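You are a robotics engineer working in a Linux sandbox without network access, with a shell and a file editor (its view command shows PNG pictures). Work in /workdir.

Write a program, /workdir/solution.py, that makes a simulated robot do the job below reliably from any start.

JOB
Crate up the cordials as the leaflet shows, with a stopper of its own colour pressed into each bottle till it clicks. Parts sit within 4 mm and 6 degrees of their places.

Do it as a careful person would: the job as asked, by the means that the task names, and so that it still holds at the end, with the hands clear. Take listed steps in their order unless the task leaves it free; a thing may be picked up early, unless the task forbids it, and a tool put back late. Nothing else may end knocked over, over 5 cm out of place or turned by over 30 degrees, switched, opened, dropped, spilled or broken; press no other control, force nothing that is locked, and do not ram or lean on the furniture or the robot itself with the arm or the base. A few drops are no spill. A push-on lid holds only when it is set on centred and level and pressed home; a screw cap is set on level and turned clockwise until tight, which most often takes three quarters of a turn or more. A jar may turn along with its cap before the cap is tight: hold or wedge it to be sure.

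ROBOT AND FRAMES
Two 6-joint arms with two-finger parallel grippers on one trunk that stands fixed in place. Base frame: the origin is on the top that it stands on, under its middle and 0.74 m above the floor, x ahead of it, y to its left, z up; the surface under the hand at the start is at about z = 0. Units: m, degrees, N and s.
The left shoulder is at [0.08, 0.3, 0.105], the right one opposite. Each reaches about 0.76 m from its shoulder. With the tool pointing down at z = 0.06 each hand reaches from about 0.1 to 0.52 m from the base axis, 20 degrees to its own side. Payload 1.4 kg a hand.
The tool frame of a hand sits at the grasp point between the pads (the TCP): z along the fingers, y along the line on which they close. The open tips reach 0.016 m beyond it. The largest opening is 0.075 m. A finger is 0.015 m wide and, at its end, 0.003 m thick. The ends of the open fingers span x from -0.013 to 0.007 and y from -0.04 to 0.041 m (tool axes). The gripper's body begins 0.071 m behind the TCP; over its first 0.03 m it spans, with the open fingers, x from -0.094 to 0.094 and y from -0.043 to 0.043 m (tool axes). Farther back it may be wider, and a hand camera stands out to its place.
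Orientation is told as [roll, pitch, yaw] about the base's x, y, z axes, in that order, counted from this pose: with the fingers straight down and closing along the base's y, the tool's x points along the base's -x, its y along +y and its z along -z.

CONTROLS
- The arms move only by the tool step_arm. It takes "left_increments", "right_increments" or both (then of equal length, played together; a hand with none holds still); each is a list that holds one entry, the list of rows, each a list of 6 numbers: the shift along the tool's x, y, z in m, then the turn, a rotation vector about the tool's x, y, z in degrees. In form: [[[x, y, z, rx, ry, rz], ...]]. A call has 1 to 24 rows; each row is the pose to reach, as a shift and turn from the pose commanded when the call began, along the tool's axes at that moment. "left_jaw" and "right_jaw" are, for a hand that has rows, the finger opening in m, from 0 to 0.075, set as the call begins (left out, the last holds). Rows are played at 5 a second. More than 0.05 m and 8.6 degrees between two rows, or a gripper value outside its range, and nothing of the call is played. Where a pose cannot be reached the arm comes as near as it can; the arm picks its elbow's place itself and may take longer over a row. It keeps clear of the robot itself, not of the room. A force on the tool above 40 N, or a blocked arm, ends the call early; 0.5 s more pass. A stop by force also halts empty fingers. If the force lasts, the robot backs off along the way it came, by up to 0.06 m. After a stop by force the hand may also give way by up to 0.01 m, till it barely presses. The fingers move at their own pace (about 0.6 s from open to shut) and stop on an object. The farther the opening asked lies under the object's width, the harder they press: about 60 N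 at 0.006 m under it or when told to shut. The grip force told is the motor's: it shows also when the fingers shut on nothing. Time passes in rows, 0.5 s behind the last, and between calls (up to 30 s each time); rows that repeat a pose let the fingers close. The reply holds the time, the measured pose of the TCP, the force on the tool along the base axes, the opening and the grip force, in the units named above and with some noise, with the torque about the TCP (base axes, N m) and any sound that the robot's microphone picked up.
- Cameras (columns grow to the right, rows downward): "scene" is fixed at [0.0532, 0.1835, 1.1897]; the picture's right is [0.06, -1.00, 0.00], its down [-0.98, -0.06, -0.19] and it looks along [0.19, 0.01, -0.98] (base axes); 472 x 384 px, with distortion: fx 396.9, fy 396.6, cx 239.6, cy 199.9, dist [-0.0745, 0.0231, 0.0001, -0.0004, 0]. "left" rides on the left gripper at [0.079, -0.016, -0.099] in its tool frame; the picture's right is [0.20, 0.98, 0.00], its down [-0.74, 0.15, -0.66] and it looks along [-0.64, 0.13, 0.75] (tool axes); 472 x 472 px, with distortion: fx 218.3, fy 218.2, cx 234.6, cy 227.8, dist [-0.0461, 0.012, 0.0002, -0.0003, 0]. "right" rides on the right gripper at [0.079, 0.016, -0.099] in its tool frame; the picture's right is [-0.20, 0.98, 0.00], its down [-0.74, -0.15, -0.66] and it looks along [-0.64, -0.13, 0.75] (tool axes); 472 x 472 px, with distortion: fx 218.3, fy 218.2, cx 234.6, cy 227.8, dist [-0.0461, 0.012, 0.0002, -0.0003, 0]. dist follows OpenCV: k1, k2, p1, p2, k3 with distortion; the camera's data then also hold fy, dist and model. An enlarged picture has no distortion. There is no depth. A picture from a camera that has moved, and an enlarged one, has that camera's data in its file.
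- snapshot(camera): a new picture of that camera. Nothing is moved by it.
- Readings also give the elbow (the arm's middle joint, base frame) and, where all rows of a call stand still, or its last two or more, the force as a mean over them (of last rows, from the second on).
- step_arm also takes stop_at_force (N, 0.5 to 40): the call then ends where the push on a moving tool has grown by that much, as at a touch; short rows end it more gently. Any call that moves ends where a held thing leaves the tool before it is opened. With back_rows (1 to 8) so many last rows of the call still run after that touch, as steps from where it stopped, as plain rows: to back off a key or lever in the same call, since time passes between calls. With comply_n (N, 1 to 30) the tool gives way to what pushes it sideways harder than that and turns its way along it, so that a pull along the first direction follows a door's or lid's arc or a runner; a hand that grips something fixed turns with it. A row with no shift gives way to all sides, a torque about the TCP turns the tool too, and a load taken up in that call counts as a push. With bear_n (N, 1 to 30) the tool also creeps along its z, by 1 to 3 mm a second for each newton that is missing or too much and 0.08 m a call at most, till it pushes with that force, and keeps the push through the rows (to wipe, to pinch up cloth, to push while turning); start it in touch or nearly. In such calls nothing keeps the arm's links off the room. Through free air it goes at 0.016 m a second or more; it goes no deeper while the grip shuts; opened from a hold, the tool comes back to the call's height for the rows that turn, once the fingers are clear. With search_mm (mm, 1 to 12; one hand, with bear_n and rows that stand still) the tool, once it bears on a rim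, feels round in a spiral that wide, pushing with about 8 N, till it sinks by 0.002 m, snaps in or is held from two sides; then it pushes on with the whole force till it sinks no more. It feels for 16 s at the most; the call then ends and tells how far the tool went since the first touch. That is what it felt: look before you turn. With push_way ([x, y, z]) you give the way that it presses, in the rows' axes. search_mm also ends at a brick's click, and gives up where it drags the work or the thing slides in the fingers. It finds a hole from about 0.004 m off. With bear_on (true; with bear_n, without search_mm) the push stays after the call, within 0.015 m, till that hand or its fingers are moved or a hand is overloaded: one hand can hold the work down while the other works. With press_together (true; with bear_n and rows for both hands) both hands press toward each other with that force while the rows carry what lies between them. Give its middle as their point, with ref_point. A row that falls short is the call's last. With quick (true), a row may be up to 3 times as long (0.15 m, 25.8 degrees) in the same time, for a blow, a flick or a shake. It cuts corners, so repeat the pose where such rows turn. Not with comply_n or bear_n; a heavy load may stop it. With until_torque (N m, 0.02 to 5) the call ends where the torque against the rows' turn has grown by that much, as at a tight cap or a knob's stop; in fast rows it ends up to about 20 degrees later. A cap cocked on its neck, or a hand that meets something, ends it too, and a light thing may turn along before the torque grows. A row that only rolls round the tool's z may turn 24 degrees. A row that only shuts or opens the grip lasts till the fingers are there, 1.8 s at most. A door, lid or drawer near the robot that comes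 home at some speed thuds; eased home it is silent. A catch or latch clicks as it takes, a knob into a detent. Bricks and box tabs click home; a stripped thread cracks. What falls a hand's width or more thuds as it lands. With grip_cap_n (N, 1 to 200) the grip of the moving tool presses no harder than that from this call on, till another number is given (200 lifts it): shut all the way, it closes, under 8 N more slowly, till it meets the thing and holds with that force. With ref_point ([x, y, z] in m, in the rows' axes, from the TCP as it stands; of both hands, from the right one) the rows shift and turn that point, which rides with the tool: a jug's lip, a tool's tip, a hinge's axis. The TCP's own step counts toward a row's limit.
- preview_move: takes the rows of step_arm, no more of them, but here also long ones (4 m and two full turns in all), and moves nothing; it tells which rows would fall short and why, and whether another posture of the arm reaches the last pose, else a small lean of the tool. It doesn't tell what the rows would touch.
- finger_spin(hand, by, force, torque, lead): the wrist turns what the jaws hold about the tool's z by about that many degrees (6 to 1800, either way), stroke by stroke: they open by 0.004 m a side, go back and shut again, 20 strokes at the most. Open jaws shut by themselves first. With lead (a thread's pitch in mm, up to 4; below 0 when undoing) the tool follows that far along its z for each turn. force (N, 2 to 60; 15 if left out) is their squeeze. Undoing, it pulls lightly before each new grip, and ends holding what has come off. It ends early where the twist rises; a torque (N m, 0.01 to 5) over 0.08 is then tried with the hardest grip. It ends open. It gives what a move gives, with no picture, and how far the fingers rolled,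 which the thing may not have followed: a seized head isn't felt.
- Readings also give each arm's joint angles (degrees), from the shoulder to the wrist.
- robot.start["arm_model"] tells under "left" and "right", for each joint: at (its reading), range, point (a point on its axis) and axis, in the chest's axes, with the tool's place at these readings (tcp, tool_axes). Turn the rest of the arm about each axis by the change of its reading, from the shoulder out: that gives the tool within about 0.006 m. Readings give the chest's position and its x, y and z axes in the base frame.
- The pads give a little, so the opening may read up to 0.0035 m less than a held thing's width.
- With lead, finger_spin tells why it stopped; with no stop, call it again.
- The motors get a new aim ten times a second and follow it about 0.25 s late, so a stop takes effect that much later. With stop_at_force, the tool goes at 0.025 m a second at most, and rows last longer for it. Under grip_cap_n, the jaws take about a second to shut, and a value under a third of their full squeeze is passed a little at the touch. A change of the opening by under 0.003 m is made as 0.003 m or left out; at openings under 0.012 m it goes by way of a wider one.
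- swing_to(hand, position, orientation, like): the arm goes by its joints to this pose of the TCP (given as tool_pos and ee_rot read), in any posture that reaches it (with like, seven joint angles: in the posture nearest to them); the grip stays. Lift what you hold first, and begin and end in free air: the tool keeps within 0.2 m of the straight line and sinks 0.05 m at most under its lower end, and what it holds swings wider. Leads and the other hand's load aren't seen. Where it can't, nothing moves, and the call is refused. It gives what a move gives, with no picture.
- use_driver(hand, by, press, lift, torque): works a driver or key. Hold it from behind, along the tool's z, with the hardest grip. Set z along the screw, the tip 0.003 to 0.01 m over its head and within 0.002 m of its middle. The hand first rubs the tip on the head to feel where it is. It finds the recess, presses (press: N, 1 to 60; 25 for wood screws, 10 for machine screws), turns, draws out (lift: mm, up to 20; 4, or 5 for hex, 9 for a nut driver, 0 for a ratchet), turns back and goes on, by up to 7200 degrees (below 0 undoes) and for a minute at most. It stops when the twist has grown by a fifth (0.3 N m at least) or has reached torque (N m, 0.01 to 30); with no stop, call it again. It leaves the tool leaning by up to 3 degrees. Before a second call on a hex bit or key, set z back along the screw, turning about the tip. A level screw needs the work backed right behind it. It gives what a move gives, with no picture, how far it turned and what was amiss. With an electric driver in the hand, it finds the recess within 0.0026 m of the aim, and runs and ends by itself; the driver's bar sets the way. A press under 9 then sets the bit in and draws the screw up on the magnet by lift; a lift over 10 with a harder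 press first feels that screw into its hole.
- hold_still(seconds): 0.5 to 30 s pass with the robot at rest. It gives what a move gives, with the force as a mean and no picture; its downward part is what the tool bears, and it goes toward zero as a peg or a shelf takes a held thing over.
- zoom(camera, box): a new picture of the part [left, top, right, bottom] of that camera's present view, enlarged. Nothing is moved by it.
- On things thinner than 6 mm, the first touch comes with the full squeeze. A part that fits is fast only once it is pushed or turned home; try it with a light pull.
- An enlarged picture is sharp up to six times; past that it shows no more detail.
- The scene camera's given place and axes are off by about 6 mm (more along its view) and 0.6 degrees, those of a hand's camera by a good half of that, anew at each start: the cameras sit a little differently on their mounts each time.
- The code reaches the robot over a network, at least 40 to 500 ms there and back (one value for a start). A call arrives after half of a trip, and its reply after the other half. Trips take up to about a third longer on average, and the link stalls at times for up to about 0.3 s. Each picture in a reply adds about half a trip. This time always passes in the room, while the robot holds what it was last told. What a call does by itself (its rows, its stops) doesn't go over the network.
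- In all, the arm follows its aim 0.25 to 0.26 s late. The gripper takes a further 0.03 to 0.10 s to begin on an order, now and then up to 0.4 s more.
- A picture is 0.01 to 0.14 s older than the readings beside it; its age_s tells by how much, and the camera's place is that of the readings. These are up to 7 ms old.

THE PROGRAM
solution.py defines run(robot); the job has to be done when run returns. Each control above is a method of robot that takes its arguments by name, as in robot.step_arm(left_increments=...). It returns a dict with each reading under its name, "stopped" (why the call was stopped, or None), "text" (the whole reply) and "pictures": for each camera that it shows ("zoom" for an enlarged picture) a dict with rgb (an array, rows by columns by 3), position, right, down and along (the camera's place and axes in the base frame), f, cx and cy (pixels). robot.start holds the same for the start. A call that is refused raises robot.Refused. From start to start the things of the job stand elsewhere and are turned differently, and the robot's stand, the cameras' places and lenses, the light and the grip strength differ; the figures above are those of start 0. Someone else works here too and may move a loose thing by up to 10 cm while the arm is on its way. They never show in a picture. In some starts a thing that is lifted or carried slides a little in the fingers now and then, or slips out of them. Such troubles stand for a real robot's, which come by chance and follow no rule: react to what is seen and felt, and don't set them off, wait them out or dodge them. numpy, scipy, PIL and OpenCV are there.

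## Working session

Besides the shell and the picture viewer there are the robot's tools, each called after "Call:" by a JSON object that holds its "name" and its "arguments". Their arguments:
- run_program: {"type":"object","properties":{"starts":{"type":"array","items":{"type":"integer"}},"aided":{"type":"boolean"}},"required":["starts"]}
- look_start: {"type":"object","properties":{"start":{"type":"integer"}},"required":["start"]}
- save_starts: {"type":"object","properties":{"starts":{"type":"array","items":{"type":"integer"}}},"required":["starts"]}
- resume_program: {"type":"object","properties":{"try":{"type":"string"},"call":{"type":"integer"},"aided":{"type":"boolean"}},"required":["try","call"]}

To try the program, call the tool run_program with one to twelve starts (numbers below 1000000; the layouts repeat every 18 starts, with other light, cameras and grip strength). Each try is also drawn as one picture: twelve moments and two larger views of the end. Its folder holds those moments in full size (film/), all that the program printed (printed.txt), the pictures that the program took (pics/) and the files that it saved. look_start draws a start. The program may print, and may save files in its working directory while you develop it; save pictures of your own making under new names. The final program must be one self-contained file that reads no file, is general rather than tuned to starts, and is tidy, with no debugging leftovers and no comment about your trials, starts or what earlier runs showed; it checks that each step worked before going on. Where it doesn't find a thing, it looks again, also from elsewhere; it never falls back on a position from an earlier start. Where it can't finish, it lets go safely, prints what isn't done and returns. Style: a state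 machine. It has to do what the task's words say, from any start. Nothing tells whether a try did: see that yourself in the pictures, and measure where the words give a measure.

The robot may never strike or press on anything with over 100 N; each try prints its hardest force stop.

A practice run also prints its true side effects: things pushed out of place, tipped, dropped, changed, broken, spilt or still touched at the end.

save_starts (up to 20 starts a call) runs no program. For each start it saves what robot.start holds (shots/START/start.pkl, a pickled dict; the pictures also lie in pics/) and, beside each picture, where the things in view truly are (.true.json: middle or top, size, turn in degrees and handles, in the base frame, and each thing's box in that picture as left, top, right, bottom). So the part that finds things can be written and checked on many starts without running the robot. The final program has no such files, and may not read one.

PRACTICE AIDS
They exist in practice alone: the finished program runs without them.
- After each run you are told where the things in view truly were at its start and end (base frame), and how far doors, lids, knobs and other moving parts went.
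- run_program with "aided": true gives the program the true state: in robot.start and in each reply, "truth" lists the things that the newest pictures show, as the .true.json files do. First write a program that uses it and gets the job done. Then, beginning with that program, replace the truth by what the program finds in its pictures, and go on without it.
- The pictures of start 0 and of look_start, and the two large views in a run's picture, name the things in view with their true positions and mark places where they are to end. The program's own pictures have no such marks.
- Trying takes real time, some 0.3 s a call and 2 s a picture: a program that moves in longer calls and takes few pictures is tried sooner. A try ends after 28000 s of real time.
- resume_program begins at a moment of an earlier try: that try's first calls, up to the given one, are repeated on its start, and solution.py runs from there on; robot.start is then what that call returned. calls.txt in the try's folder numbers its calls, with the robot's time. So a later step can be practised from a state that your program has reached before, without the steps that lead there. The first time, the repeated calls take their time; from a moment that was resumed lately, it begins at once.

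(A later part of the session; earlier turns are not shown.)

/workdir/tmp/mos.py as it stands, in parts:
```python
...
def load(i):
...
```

```bash
cd /workdir; cat src/job.py; cat tmp/trace.py tmp/recorder.py
```

```text
from plan import *

# ---------------------------------------------------------------- the job


class Place(Spot):
    """Where a part belongs. On its way down the part meets guides at the entry heights."""

    def __init__(self, kind, flavour, local, bearer, entries, most_push):
        super().__init__(local, entries[0] + 0.006, bearer)
        self.kind, self.flavour, self.entries, self.most_push, self.thing = kind, flavour, entries, most_push, None


class Job:
    """The state machine: each state does one step, checks it, and returns the next state."""
    HOVER = Planner.HOVER

    def __init__(self, robot):
        self.rig = Rig(robot)
        self.survey, self.pilot = Survey(self.rig), Pilot(self.rig)
        self.lookout = Lookout(self.rig, self.pilot, self.survey)
        self.crate, self.leg, self.stages, self.troubles = self.survey.crate, None, [], 0

    def run(self):
        state = self.prepare
        while state:
            try:
                state = state()
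            except Trouble as trouble:
                print("Trouble:", trouble)
                state = None

    # -- getting to know the table

    def prepare(self):
        rig = self.rig
        for arm in rig.arms.values():
            self.pilot.rise(arm)
        for arm in rig.arms.values():
            self.lookout.uncover(arm, TABLE_POINTS, np.exp(-norm(TABLE_POINTS - [0.35, 0, 0]) ** 4 / 0.6 ** 4))
        self.survey.search(self.survey.whole_scene())
        if self.survey.missing():
            raise Trouble(f"missing {[t.name for t in self.survey.missing()]}")
        for arm in rig.arms.values():
            self.lookout.calibrate(arm)
        self.lay_out()
        return self.choose

    def lay_out(self):
        """The places in the leaflet's order. The row that is farther from the nearer arm is the back row."""
        crate = self.crate
        foot = min((arm.foot.value[:3, 3] for arm in self.rig.arms.values()), key=lambda p: norm(p - crate.middle))
        far_x, far_y = np.where(apply(inv(crate.pose), foot)[:2] > 0, -1, 1)
        self.stages = [[Place("long divider", None, pose(UP * Crate.floor), crate, (0.064,), 9)],
                       [Place("short divider", None, flat_pose(side * Crate.row, 0, np.pi / 2, Crate.floor), crate,
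                              (0.086, 0.064, 0.0445), 9) for side in (far_x, -far_x)]]
        for row in (far_y, -far_y):
            self.stages.append([Place("bottle", ("apple", "rhubarb", "plum")[k * row],
                                      pose((k * Crate.pitch, row * Crate.row, Crate.floor)), crate, (0.086, 0.064), 6)
                                for k in (far_x, 0, -far_x)])
        self.stages.append([Place("stopper", cell.flavour, pose(UP * 0.15), None, (0.015,), 33)
                            for cell in self.stages[2] + self.stages[3]])

    def places(self):
        return [place for stage in self.stages for place in stage]

    # -- choosing the next move

    def source_of(self, thing):
        return Spot(thing.pose, 0.02)

    def best_leg(self, place):
        used = [other.thing for other in self.places()]
        legs = [Planner(self.rig, thing).first_leg(self.source_of(thing), place) for thing in self.rig.known()
                if (thing.kind, thing.flavour) == (place.kind, place.flavour) and thing not in used]
        return min(filter(None, legs), key=lambda leg: leg.price, default=None)

    def choose(self):
        for cell, mouth in zip(self.stages[2] + self.stages[3], self.stages[4]):
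            mouth.bearer = cell.thing
        wanting = next(filter(None, ([place for place in stage if not place.thing] for stage in self.stages)), None)
        if not wanting:
            return self.finish
        for place in wanting:
            self.leg = self.best_leg(place)
            if self.leg:
                return self.approach
        raise Trouble(f"no way to bring the {wanting[0].kind} to its place")

    # -- moving one thing

    def taking_pose(self, height=0.0):
        return lifted(self.leg.thing.pose @ self.leg.taking @ self.leg.hold.tool, height)

    def setting_pose(self, height=0.0):
        leg = self.leg
        tool = inv(leg.thing.place.value) if leg.arm.load else leg.hold.tool
        return lifted(leg.target.pose @ leg.setting @ tool, height)

    def target_points(self):
        leg = self.leg
        reach = 0.02 if leg.thing.kind == "stopper" else 0.04
        return apply(leg.target.pose, corners((-reach, reach), (-reach, reach), leg.target.rise + np.array([-reach, reach]) / 2))

    def approach(self):
        leg, arm = self.leg, self.leg.arm
        hover, goal = arm.posture_for(np.array([self.taking_pose(self.HOVER), self.setting_pose(leg.target.rise)]))
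        over = self.pilot.overhead(arm, hover)
        busy = np.r_[[arm.joints, over], np.linspace(hover, goal, 5)]
        self.lookout.stand_by(self.rig.other(arm), busy, self.target_points(), sample_points(leg.thing))
        self.pilot.fly(arm, over, leg.hold.opening)
        self.pilot.go(arm, hover)
        return self.grasp

    def grasp(self):
        leg, arm, thing = self.leg, self.leg.arm, self.leg.thing
        thing.place.loosen(spread([0.002, 0.002, 0], 0), inv(thing.pose) @ pose(thing.middle))
        if self.lookout.look([thing], (arm.hand, "scene"))[thing] <= 0:
            raise Trouble(f"the {thing.name} is not where it was")
        arm.settle(self.taking_pose(self.HOVER), tolerance=0.002)
        arm.glide(self.taking_pose(), 0.008)
        self.lookout.look([thing], (arm.hand,))
        arm.settle(self.taking_pose(), tolerance=0.001)
        in_hand = inv(arm.pose) @ thing.pose @ leg.taking
        arm.grip(0.0)
        if abs(arm.jaw - leg.hold.width + 0.001) > 0.004:
            raise Trouble(f"the fingers did not close on the {thing.name}")
        pads = pose(apply(inv(leg.hold.tool), leg.hold.point))
        off = untwist(inv(pads) @ in_hand @ leg.hold.tool @ pads) * [1, 0, 1, 0, 1, 0]
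        thing.put(arm.pose @ pads @ twist(off) @ inv(pads) @ inv(leg.hold.tool),
                  spread([0.0015, 0.0003, 0.0015], np.radians([0.7, 2, 0.7])), arm, arm.pose @ pads)
        arm.load = thing
        return self.carry

    def carry(self):
        leg, arm, thing = self.leg, self.leg.arm, self.leg.thing
        arm.glide(lifted(arm.pose, 0.028), 0.008)
        self.lookout.look([thing], (arm.hand, "scene"))
        for extra in (0.012, 0.006, 0):
            q = self.pilot.space(arm).solve(self.setting_pose(leg.target.rise + extra))
            if not np.isnan(q).any():
                self.pilot.go(arm, q)
                return self.lower
        raise Trouble(f"the {thing.name} can't be brought to its place as it is held")

    def key_points(self):
        """The points of the held thing that have to be in line, in the tool's frame."""
        half = getattr(self.leg.thing.shape, "half", 0.0)
        return apply(self.leg.thing.place.value, [(-half, 0, 0), (half, 0, 0)])

    def height(self):
        """How far the held thing is above its place."""
        return self.leg.arm.miss(self.setting_pose(), self.key_points())[:, 2].mean()

    def measure(self):
        leg, arm = self.leg, self.leg.arm
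        things = [leg.thing] + ([leg.target.bearer] if leg.target.bearer else [])
        X = np.r_[sample_points(leg.thing), self.target_points()]
        return self.lookout.look(things, (arm.hand, OTHER[arm.hand], "scene"), X)

    def lower(self):
        leg, arm = self.leg, self.leg.arm
        for attempt in range(3):
            for _ in range(3):
                self.measure()
                off = norm(arm.miss(self.setting_pose(leg.target.rise), self.key_points())).max()
                arm.settle(self.setting_pose(leg.target.rise), self.key_points())
                if off < 0.003:
                    break
            if self.descend():
                return self.release
            arm.push = 0.0
            arm.glide(self.setting_pose(leg.target.rise), learn=0)
        raise Trouble(f"the {leg.thing.name} does not go into its place")

    def descend(self):
        """Lowers the held thing step by step, pushing where it is held up. Tells whether it has come home."""
        arm, target = self.leg.arm, self.leg.target
        entries, most_push = (target.entries, target.most_push) if isinstance(target, Place) else ((), 3)
        wanted = self.height()
        for _ in range(60):
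            height = self.height()
            held_up = height - wanted > 0.002
            if held_up and arm.push >= (most_push if height > 0.003 or most_push > 20 else 3):
                return height < 0.003
            arm.push = arm.push + 3 if held_up else arm.push if most_push > 20 else 0.0
            near = [entry for entry in (*entries, 0) if entry - 0.005 < height]
            wanted = height - 0.004 if held_up or not near else max(height - 0.018, min(near[0] + 0.002, height - 0.004))
            arm.glide(self.setting_pose(wanted), 0.006, learn=0.5 * (not held_up and wanted > max(entries, default=0.003)))
        return False

    def release(self):
        leg, arm, thing = self.leg, self.leg.arm, self.leg.thing
        arm.push = 0.0
        arm.glide(arm.pose, learn=0)
        arm.load = None
        arm.send(arm.aims_for([arm.reading]) * 4, leg.hold.opening)
        thing.put(leg.target.pose @ leg.setting, spread([0.001, 0.001, 0.002], np.radians([0.7, 0.7, 0.5])), leg.target.bearer)
        arm.glide(lifted(arm.pose, self.HOVER), 0.01)
        self.lookout.look([thing], (arm.hand, OTHER[arm.hand]))
        if isinstance(leg.target, Place):
            leg.target.thing = thing
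        return self.choose

    def finish(self):
        for arm in self.rig.arms.values():
            self.pilot.fly(arm, HOME + np.eye(6)[0] * SIDE[arm.hand] * 40 * DEG)
        print("All done.")


def run(robot):
    Job(robot).run()


# ---- dev trace
import functools as _ft
np.set_printoptions(precision=1, suppress=True, linewidth=220)
_log = open('log.txt', 'w'); _S = {'t': 0, 'truth': [], 'job': None, 'n': 0, 'pic': 0}; _marks = []
def note(*a): print('%4d %4.0fs' % (_S['n'], _S['t']), *a, file=_log, flush=True)
_FL = dict(purple='plum', yellow='apple', pink='rhubarb', plum='plum', apple='apple', rhubarb='rhubarb')
def _tname(x):
    n = x['name'].split(); return n[-1] if n[-1] in ('crate', 'rack', 'block', 'leaflet') else x['name'] if n[-1] == 'divider' else _FL.get(n[0], '') + ' ' + n[-1]
def _err(t):
    xs = [x for x in _S['truth'] if _tname(x) == t.name]
    if not xs or not t.known: return ''
    x = min(xs, key=lambda x: norm(x['centre'] - t.middle)); return 'err%s tilt %.1f/%.0f' % ((t.middle - x['centre']) * 1e3, tilt_of(t.pose) / DEG, x.get('tilt', -1))
def _wrap(cls, name, after):
    f = getattr(cls, name)
    @_ft.wraps(f)
    def g(self, *a, **k):
        r = f(self, *a, **k); after(self, r, *a, **k); return r
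    setattr(cls, name, g)
def _call(rig, r, name, **k):
    _S['n'] += 1; _S['t'] = r.get('time_s', _S['t']); _S['pic'] += len(r.get('pictures', {}))
    if r.get('pictures') and 'truth' in r: _S['truth'] = r['truth']['things'] if isinstance(r['truth'], dict) else r['truth']
    if r.get('stopped'): note('STOPPED', r['stopped'][:150])
    for l in r['text'].splitlines():
        if any(w in l for w in ('sound', 'click', 'thud', 'heard', 'reach')): note('TEXT', l[:150])
_wrap(Rig, 'call', _call)
def _fit(rig, r, view, wanted=None, search=True):
    j = _S['job']; cam = next(n for n, l in rig.lenses.items() if l.camera == view.camera)
    if wanted: return
    _marks.append((_S['n'], cam, {t.name: (o.uv, o.trust) for t, o in [(type('T', (), {'name': t.name + str(k)}), o) for k, (t, o) in enumerate(r.items()) if hasattr(o, 'trust')]}))
    if j.leg:
        ts = [j.leg.thing] + ([j.leg.target.bearer] if j.leg.target.bearer and j.leg.arm.load else [])
        s = ' | '.join('%s n%d s%.2f %s' % (t.kind, len(r[t].edge), r[t].support, _err(t)) for t in ts if t in r)
        if j.leg.arm.load: s += ' miss %s' % (j.leg.arm.miss(j.setting_pose(), j.key_points()).mean(0) * 1e3)
        note('  fit', cam, s)
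    else: note('  fit', cam, ' '.join('%.2f' % o.support for o in r.values()))
_wrap(Rig, 'fit', _fit)
def _glide(arm, r, T, *a, **k):
    j = _S['job']; P = j.key_points() if arm.load else np.zeros((1, 3))
    note('    glide', arm.hand[0], 'miss', arm.miss(T, P).mean(0) * 1e3, 'h %.1f' % (j.height() * 1e3) if arm.load else '', 'push', arm.push, 'F', arm.force.round(), 'jaw %.1f' % (arm.jaw * 1e3), 'tilt %.1f' % (norm(rotvec((inv(T) @ arm.pose)[:3, :3])) / DEG))
_wrap(Drive, 'glide', _glide)
_wrap(Pilot, 'go', lambda p, r, arm, q, *a, **k: note('   go', arm.hand, (q / DEG).round(), 'miss', arm.miss(forward(arm.foot.value, q), np.zeros((1, 3)))[0] * 1e3, 'bias', (arm.bias / DEG)))
_wrap(Lookout, 'look', lambda l, r, *a, **k: note('  verdict', {t.name: v for t, v in r.items()}))
def _state(name):
    f = getattr(Job, name)
    @_ft.wraps(f)
    def g(self, *a):
        _S['job'] = self; l = self.leg
        note(name.upper(), *([l.thing.name, l.thing.middle * 1e3, l.arm.hand, 'lean %.0f' % (np.arctan2(l.hold.tool[0, 2], -l.hold.tool[2, 2]) / DEG), l.hold.point * 1e3, 'price %.1f' % l.price, 'to', l.target.pose[:3, 3] * 1e3] if name == 'approach' else []))
        if name == 'choose' and l is None:
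            for t in self.rig.known(): note('   ', t.name, t.middle * 1e3, _err(t))
            for a_ in self.rig.arms.values(): note('   zero', a_.zero.value / DEG, 'mount', untwist(inv(a_.nominal_mount) @ a_.mount.value) * np.repeat([1e3, 1 / DEG], 3), 'sd', np.sqrt(np.diag(self.rig.belief.covariance)[a_.mount.rows][:3]) * 1e3)
        try: return f(self, *a)
        except Trouble as e: note('TROUBLE', e); raise
    setattr(Job, name, g)
for _n in 'prepare search choose approach grasp carry lower press release verify inspect recover finish give_up'.split():
    if hasattr(Job, _n): _state(_n)
_run0 = run
def run(robot):
    try: _run0(robot)
    finally:
        __import__('pickle').dump(_marks, open('marks.pkl', 'wb')); print('pictures', _S['pic'], 'time', _S['t'])


# ---- dev recorder
import pickle as _pickle, time as _time, traceback as _tb
class _Rec:
    def __init__(s, robot):
        s._r = robot; s.start = robot.start; s.Refused = robot.Refused; s.log = [('start', {}, robot.start)]
    def __getattr__(s, name):
        def f(**kw):
            try: r = getattr(s._r, name)(**kw)
            except s.Refused as e:
                s.log.append((name, kw, str(e))); raise
            c = dict(r); c['pictures'] = {k: {a: b for a, b in p.items() if a != 'rgb'} for k, p in r.get('pictures', {}).items()}
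            s.log.append((name, kw, c)); return r
        return f
_run = run
def run(robot):
    r = _Rec(robot); t = _time.process_time()
    try: _run(r)
    except Exception as e: print('CRASH', repr(e), [(f.name, f.lineno) for f in _tb.extract_tb(e.__traceback__) if f.name not in ('g', 'f', 'run')])
    finally:
        _pickle.dump(r.log, open('rec.pkl', 'wb')); print('calls', len(r.log), 'cpu %.0f' % (_time.process_time() - t))
```

```bash
cd /workdir; cat tmp/feas2.py; cat tmp/feas.py | head -40; cat tmp/sv.py; cat tmp/mos.py; cat > tmp/q1.py <<'E'
import pickle,glob,json,numpy as np
L=pickle.load(open(glob.glob('runs/015*')[0]+'/rec.pkl','rb'))
print([ (k,r['heard']) for k,(n,a,r) in enumerate(L) if isinstance(r,dict) and r.get('heard')])
print([k for k in L[700][2].keys()])
print(set(r['stopped'][:120] for n,a,r in L[1:] if isinstance(r,dict) and r.get('stopped')))
t=L[0][2]['truth']; t=t['things'] if isinstance(t,dict) else t
for x in t: print(x['name'],np.round(x['centre'],4),x.get('size'),x.get('tilt'))
E
./py tmp/q1.py
```

```text
from feas import *
import plan
def hf(thing):
    shape=thing.shape
    places = (0, -0.058, 0.058) if shape.half > 0.07 else (-0.022, 0.022, -0.034, 0.034)
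    return [Hold((x, 0, shape.height - d), 0, lean, 0.004, 0.009, 12 * abs(x)) for x in places for d in (.006,.02) for lean in range(-50,71,10)], np.array([0, np.pi])
plan.holds_for=hf; Planner.HOVER=.03
for i in map(int,sys.argv[1:]):
    rig,S=world(i); C0=S.crate.pose; A=[Planner(rig,d).table(Spot(d.pose,.02)).min(1) for d in S.dividers]; own=[d.place.value for d in S.dividers]
    def price(C):
        S.crate.put(C,0); out=[]
        goals=[[pose((0,0,.01))],[flat_pose(s*.0295,0,np.pi/2,.01) for s in (1,-1)]]
        d=S.dividers[0]; P=Planner(rig,d); out.append((P.table(Spot(C@goals[0][0],.069),A[0]<9).min(1)+A[0]+[h.price for _,h in P.ways]).min()); d.put(C@goals[0][0],0)
        P=Planner(rig,S.dividers[1]); B=[P.table(Spot(C@g,.091),np.minimum(A[1],A[2])<9).min(1)+[h.price for _,h in P.ways] for g in goals[1]]
        M=np.array([[(a+b).min() for b in B] for a in A[1:]]); out+=min([M[0,0],M[1,1]],[M[0,1],M[1,0]],key=sum)
        d.put(S.rack.pose@own[0],0,S.rack); return np.array(out)
    p0=price(C0); print(i,p0.round(1),end=' ')
    if p0.max()>5:
        res=[]
        for yaw in (-25,0,25):
            for dx,dy in ((0,0),(-.04,0),(-.028,.028),(-.028,-.028)):
                res.append((price(pose((dx,dy,0))@C0@turn(2,yaw*DEG)).round(1),yaw,dx,dy))
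        print(sorted(res,key=lambda r:r[0].sum())[:2],end='')
    print(flush=True)
from dev import *
sys.path.insert(0,'tmp')
from mos import *
from plan import *
from sv import tname
import time,os
def world(i):
    rig,views,balls=load(i); S=Survey(rig)
    fn=f'tmp/furn{i}.pkl'
    if not os.path.exists(fn):
        b=rig.balls; rig.balls=lambda: balls[0]; v=stitched(views[1:10]); S.search(v); rig.balls=b
        pickle.dump({t.name:t.pose for t in S.furniture if t.found},open(fn,'wb'))
    F=pickle.load(open(fn,'rb'))
    for t in rig.things: 
        if t not in S.dividers: t.found=False
    for t in S.furniture:
        if t.name in F: t.put(F[t.name],0)
    for x in LAY[i]:
        n=tname(x); c=x['centre']
        if n=='crate': S.crate.put(flat_pose(c[0],c[1],x['yaw']*DEG),0)
        if n.split()[-1] in('bottle','stopper'):
            t=next(t for t in rig.things if t.name==n and not t.found)
            if x['tilt']<10: T=flat_pose(c[0],c[1],0,x['foot_top_z'][0])
            else:
                az=30*DEG if 'bottle' in n else (x['yaw']+90)*DEG
                if 'stopper' in n and np.cos(az)*(c[0]-.245)<0: az+=np.pi
                T=flat_pose(c[0],c[1],az)@t.shape.rests[1 if x['tilt']<75 or 'bottle' in n else 2]
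            t.put(T,0)
    return rig,S
def desc(leg):
    q=inverse(leg.arm.foot.value,leg.target.pose@leg.setting)/DEG
    return '%s%.0f'%(leg.arm.hand[0].upper(),np.arctan2(leg.hold.tool[0,2],-leg.hold.tool[2,2])/DEG)
def move(rig,t,goal,rise0=0.03):
    out=[]
    for k in range(4):
        r=Planner(rig,t).first_leg(Spot(t.pose,rise0),goal)
        if r is None: out.append('XXXX'); break
        leg,p=r; out.append(desc(leg)+('(%.0f)'%p if k==0 else '')); t.put(leg.target.pose,0)
        if leg.target is goal: break
    t.put(goal.pose,0); return '>'.join(out)
from dev import *
sys.path.insert(0,'tmp')
from mos import *
from survey import *
import time
def tname(x):
    n=x['name'].split(); return {'crate':'crate','rack':'rack','block':'block','leaflet':'leaflet'}.get(n[-1]) or (x['name'] if n[-1]=='divider' else FLAV[n[0]]+' '+n[-1])
def compare(rig,i):
    out=[]
    for t in rig.things:
        xs=[x for x in LAY[i] if tname(x)==t.name]
        if not t.known: out.append('MISS '+t.name); continue
        if not xs: continue
        x=min(xs,key=lambda x:norm(x['centre']-t.middle)); e=norm(x['centre']-t.middle)*1e3
        if e>22 or abs(tilt_of(t.pose)/DEG-x['tilt'])>10 or x['tilt']>10: out.append('%s e%.0f tilt %.0f/%.0f az %.0f/%.0f'%(t.name,e,tilt_of(t.pose)/DEG,x['tilt'],np.arctan2(t.pose[1,2],t.pose[0,2])/DEG,x['yaw']))
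    return out
if __name__=='__main__':
  for i in map(int,sys.argv[1:]) if sys.argv[1:] else range(18):
    rig,views,balls=load(i); S=Survey(rig); rig.balls=lambda: balls[0]; v=stitched(views[1:10]); t0=time.time(); S.search(v)
    print(i,'%.1fs'%(time.time()-t0),compare(rig,i),'leaf',S.leaflet.pose[:2,3].round(2))
from dev import *
from rig import *
def load(i):
    R=Replay(f'00[89]_start{i}'); rig=Rig(R); views=[]; balls=[]
    for k,(n,kw,r) in enumerate(R.log):
        if k==0: continue
        if 'left_tool_pos' in r:
            for a in rig.arms.values(): a.read(r)
        if n in('snapshot','zoom'):
            p=list(R.reply(k)['pictures'].values())[0]; views.append(View(p,rig.scene.mounted)); balls.append(rig.balls())
    return rig,views,balls
if __name__=='__main__':
    ims=[]
    for i in map(int,sys.argv[1:]):
        rig,views,balls=load(i)
        xs=np.arange(.85,-.08,-.0016);ys=np.arange(.72,-.75,-.0016)
        X=np.stack(np.broadcast_arrays(xs[:,None],ys[None],0.03),-1); im=np.zeros(X.shape[:2]+(3,),np.uint8)
        for v in views[:10]:
            uv=v.pixels(X.reshape(-1,3)).reshape(*X.shape[:2],2).astype(np.float32); m=v.shows(uv,2)
            im[m]=cv2.remap(v.rgb,uv,None,cv2.INTER_LINEAR)[m]
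        ims.append(im)
    col([row(ims[k:k+2],None) for k in range(0,len(ims),2)],'tmp/a.png')
def mosaic(tiles):
    f=tiles[0].focal[0]
    lo=np.min([(-t.centre)*f/t.focal for t in tiles],0); hi=np.max([(t.size-1-t.centre)*f/t.focal for t in tiles],0)
    w,h=(hi-lo).astype(int); rgb=np.zeros((h,w,3),np.uint8)
    for t in tiles:
        s=f/t.focal[0]; M=np.c_[s*np.eye(2),-t.centre*s-lo]
        cv2.warpAffine(t.rgb,M,(w,h),rgb,cv2.INTER_LINEAR,cv2.BORDER_TRANSPARENT)
    return View(dict(rgb=rgb,f=f,cx=-lo[0],cy=-lo[1]),tiles[0].camera)
LAY=pickle.load(open('/workdir/tmp/layouts.pkl','rb'))
def true_things(rig,i):
    for x in LAY[i]:
        n=x['name'];c=x['centre'];T=flat_pose(c[0],c[1],x['yaw']*DEG,x['foot_top_z'][0]);sg=spread([.0005,.0005,.0001],[.001,.001,.01]);B=rig.belief
        if x['tilt']>10: continue
        if 'crate' in n: t=Thing(B,'crate',Crate())
        elif 'long' in n: t=Thing(B,'long divider',Divider(.171,(-.0295,.0295),True));sg[3:5]=.02
        elif 'short' in n: t=Thing(B,'short divider',Divider(.112,(0,),False));sg[3:5]=.02
        elif 'bottle' in n: t=Thing(B,'bottle',Bottle(FLAV[n.split()[0]]),FLAV[n.split()[0]])
        elif 'stopper' in n and 'block' not in n: t=Thing(B,'stopper',Stopper(FLAV[n.split()[0]]),FLAV[n.split()[0]])
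        else: continue
        t.put(T,sg); rig.things.append(t)
[(562, 'snap'), (781, 'snap'), (828, 'snap'), (875, 'snap'), (1002, 'snap'), (1065, 'snap')]
['stopped', 'text', 'time_s', 'left_tool_pos', 'left_ee_rot', 'left_ft_force', 'left_wrist_torque', 'left_grip_width', 'left_grasp_force', 'left_joint angles', 'left_elbow', 'right_tool_pos', 'right_ee_rot', 'right_ft_force', 'right_wrist_torque', 'right_grip_width', 'right_grasp_force', 'right_joint angles', 'right_elbow', "left joints allow a turn about the tool's z of", 'chest position', 'chest axes', 'stops so far', 'truth', 'pictures']
{'stopped in row 3 (left hand): the arm was blocked; the commanded pose is now the measured one', 'stopped in row 4 (left hand): the arm was blocked; the commanded pose is now the measured one', 'stopped in row 5 (right hand): the arm was blocked; the commanded pose is now the measured one', 'stopped in row 3 (right hand): the arm was blocked; the commanded pose is now the measured one', 'stopped in row 5 (left hand): the force on the tool passed its limit at 40 N (the readings are from after the stop); the', 'stopped in row 6 (left hand): the arm was blocked; the commanded pose is now the measured one', 'stopped in row 5 (left hand): the arm was blocked; the commanded pose is now the measured one', 'stopped in row 4 (right hand): the arm was blocked; the commanded pose is now the measured one'}
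cordial crate [0.398 0.111 0.037] [0.193, 0.13, 0.074] 0
long divider [0.427 0.33  0.055] [0.171, 0.004, 0.086] 0
short divider [0.33  0.354 0.055] [0.112, 0.004, 0.086] 0
short divider [0.379 0.342 0.055] [0.112, 0.004, 0.086] 0
plum cordial bottle [ 0.315 -0.198  0.083] [0.052, 0.052, 0.165] 0
apple cordial bottle [ 0.567 -0.269  0.083] [0.052, 0.052, 0.165] 0
rhubarb cordial bottle [ 0.4   -0.295  0.083] [0.052, 0.052, 0.165] 0
rhubarb cordial bottle [ 0.161 -0.066  0.083] [0.052, 0.052, 0.165] 0
apple cordial bottle [ 0.335 -0.1    0.083] [0.052, 0.052, 0.165] 0
plum cordial bottle [ 0.537 -0.077  0.083] [0.052, 0.052, 0.165] 0
purple stopper [ 0.31  -0.283  0.015] [0.03, 0.03, 0.029] 0
yellow stopper [0.165 0.169 0.015] [0.03, 0.03, 0.029] 0
pink stopper [ 0.458 -0.039  0.015] [0.03, 0.03, 0.029] 0
pink stopper [0.139 0.11  0.015] [0.03, 0.03, 0.029] 0
yellow stopper [ 0.236 -0.186  0.015] [0.03, 0.03, 0.029] 0
purple stopper [0.498 0.332 0.015] [0.03, 0.03, 0.029] 0
```

```bash
cd /workdir; cat > tmp/q2.py <<'E'
import pickle,numpy as np
LAY=pickle.load(open('tmp/layouts.pkl','rb'))
for i in range(18):
    L=LAY[i]; print(i,[ (x['name'],np.round(x['centre'],3).tolist(),x['size']) for x in L if 'block' in x['name'] or 'rack' in x['name']], sorted(set((round(float(x['centre'][2]),3),x['tilt']) for x in L if x['name'].endswith('stopper'))), [np.round(x['centre'][:2],2).tolist()+[x['yaw']] for x in L if 'crate' in x['name']])
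E
./py tmp/q2.py; ./py tmp/sv.py
```

```text
0 [] [(0.015, 0)] [[0.38, 0.27, 179.0]]
1 [('divider rack', [0.361, 0.399, 0.013], [0.19, 0.132, 0.026]), ('stopper block', [0.245, 0.1, 0.009], [0.29, 0.04, 0.018])] [(0.015, 0)] [[0.56, 0.03, -166.0]]
2 [] [(0.015, 0)] [[0.39, -0.07, 99.0]]
3 [] [(0.015, 0), (0.015, 90)] [[0.4, 0.02, -92.0]]
4 [] [(0.015, 0), (0.015, 90)] [[0.4, -0.12, -123.0]]
5 [] [(0.013, 63), (0.015, 0)] [[0.42, 0.13, 164.0]]
6 [('divider rack', [0.35, 0.509, 0.013], [0.19, 0.132, 0.026])] [(0.015, 0)] [[0.4, 0.2, -89.0]]
7 [] [(0.013, 64), (0.015, 0)] [[0.4, 0.23, -82.0]]
8 [] [(0.015, 0)] [[0.42, -0.04, -9.0]]
9 [] [(0.015, 0)] [[0.36, 0.2, -85.0]]
10 [('divider rack', [0.423, 0.274, 0.013], [0.19, 0.132, 0.026]), ('stopper block', [0.245, 0.0, 0.009], [0.29, 0.04, 0.018])] [(0.015, 0)] [[0.36, 0.01, -77.0]]
11 [] [(0.015, 0)] [[0.4, 0.11, -163.0]]
12 [('stopper block', [0.245, -0.2, 0.009], [0.29, 0.04, 0.018]), ('divider rack', [0.313, 0.076, 0.013], [0.19, 0.132, 0.026])] [(0.013, 64), (0.015, 0)] [[0.38, -0.22, -87.0]]
13 [] [(0.015, 0)] [[0.4, -0.13, -146.0]]
14 [] [(0.013, 64), (0.015, 0)] [[0.4, 0.01, -92.0]]
15 [('divider rack', [0.323, 0.17, 0.013], [0.19, 0.132, 0.026])] [(0.015, 0)] [[0.36, -0.06, -82.0]]
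16 [] [(0.015, 0)] [[0.35, -0.16, -91.0]]
17 [] [(0.013, 64), (0.015, 0)] [[0.57, -0.2, -59.0]]
0 4.4s [] leaf [0.67 0.54]
1 4.0s ['MISS apple bottle', 'MISS plum stopper'] leaf [0.62 0.45]
2 4.3s ['rhubarb bottle e7 tilt 90/90 az 33/115'] leaf [0.64 0.3 ]
3 4.2s ['apple stopper e11 tilt 67/90 az 12/98', 'rhubarb stopper e891 tilt 0/0 az 0/-91', 'rhubarb stopper e876 tilt 0/0 az 154/-91'] leaf [0.63 0.27]
4 4.1s ['MISS plum bottle', 'MISS apple stopper', 'apple stopper e5 tilt 73/90 az -168/91'] leaf [0.67 0.14]
5 4.0s ['MISS block', 'MISS plum stopper', 'MISS rhubarb stopper'] leaf [0.67 0.43]
6 4.2s ['rhubarb bottle e57 tilt 90/0 az -80/-158', 'MISS plum stopper'] leaf [0.63 0.52]
7 4.4s ['rhubarb stopper e17 tilt 91/64 az -172/-83'] leaf [0.62 0.56]
8 4.3s ['MISS apple stopper'] leaf [0.36 0.36]
9 4.7s ['MISS plum bottle'] leaf [0.64 0.54]
10 4.2s ['MISS block', 'plum stopper e469 tilt 0/0 az 102/21'] leaf [0.66 0.29]
11 4.4s [] leaf [0.66 0.36]
12 4.2s ['MISS plum bottle', 'plum stopper e149 tilt 0/0 az 0/114', 'rhubarb stopper e17 tilt 55/0 az -118/124'] leaf [0.63 0.09]
13 4.3s [] leaf [0.65 0.21]
14 4.3s ['plum stopper e13 tilt 64/64 az -174/87'] leaf [0.64 0.35]
15 4.1s ['MISS block', 'MISS apple bottle', 'plum stopper e22 tilt 93/0 az -180/35', 'apple stopper e351 tilt 65/0 az 146/19', 'MISS rhubarb stopper'] leaf [0.62 0.17]
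16 4.2s [] leaf [0.64 0.05]
17 4.3s ['plum bottle e59 tilt 90/0 az -37/178', 'apple stopper e10 tilt 0/64 az -72/-72'] leaf [0.62 0.15]
```

```bash
cd /workdir; cat > tmp/q2.py <<'E'
import pickle,numpy as np
LAY=pickle.load(open('tmp/layouts.pkl','rb'))
for i in (1,10,12):
    for x in LAY[i]:
        if 'stopper' in x['name']: print(i,x['name'],np.round(x['centre'],3),x['yaw'],x['tilt'],x['foot_top_z'])
E
./py tmp/q2.py; ./py tmp/mos.py 1 12; ls runs | tr '\n' ' '; df -h /workdir | tail -1
```

```text
1 yellow stopper [0.346 0.221 0.015] -139.0 0 [0.0, 0.029]
1 pink stopper [0.129 0.055 0.015] 87.0 0 [0.0, 0.029]
1 pink stopper [ 0.346 -0.083  0.015] -52.0 0 [0.0, 0.029]
1 yellow stopper [0.343 0.165 0.015] -177.0 0 [0.0, 0.029]
1 purple stopper [0.391 0.157 0.015] 84.0 0 [0.0, 0.029]
1 stopper block [0.245 0.1   0.009] -90.0 0 [0.0, 0.018]
1 purple stopper [ 0.16  -0.277  0.015] 21.0 0 [0.0, 0.029]
10 purple stopper [ 0.241 -0.392  0.015] 38.0 0 [0.0, 0.029]
10 yellow stopper [0.21  0.294 0.015] -162.0 0 [0.0, 0.029]
10 pink stopper [ 0.356 -0.127  0.015] -91.0 0 [0.0, 0.029]
10 pink stopper [0.158 0.018 0.015] -15.0 0 [0.0, 0.029]
10 yellow stopper [ 0.285 -0.216  0.015] 22.0 0 [0.0, 0.029]
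10 stopper block [0.245 0.    0.009] -90.0 0 [0.0, 0.018]
10 purple stopper [0.2   0.22  0.015] 21.0 0 [0.0, 0.029]
12 purple stopper [ 0.251 -0.441  0.015] 114.0 0 [0.0, 0.029]
12 yellow stopper [ 0.503 -0.317  0.015] 138.0 0 [0.0, 0.029]
12 pink stopper [ 0.188 -0.157  0.015] 124.0 0 [0.0, 0.029]
12 pink stopper [ 0.375 -0.628  0.015] -93.0 0 [0.0, 0.029]
12 yellow stopper [ 0.148 -0.47   0.015] 63.0 0 [0.0, 0.029]
12 purple stopper [ 0.285 -0.178  0.013] 30.0 64 [-0.009, 0.035]
12 stopper block [ 0.245 -0.2    0.009] -90.0 0 [0.0, 0.018]
002_start0 003_start3 004_start21 004_start3 004_start39 005_start3 006_start21 007_start14 007_start21 008_start0 008_start1 008_start2 008_start3 008_start4 008_start5 008_start6 008_start7 008_start8 009_start10 009_start11 009_start12 009_start13 009_start14 009_start15 009_start16 009_start17 009_start9 010_start3 010_start4 011_start1 012_start3 013_start6 014_start11 015_start11 /dev/vda        252G  2.1G   80G   3% /
```

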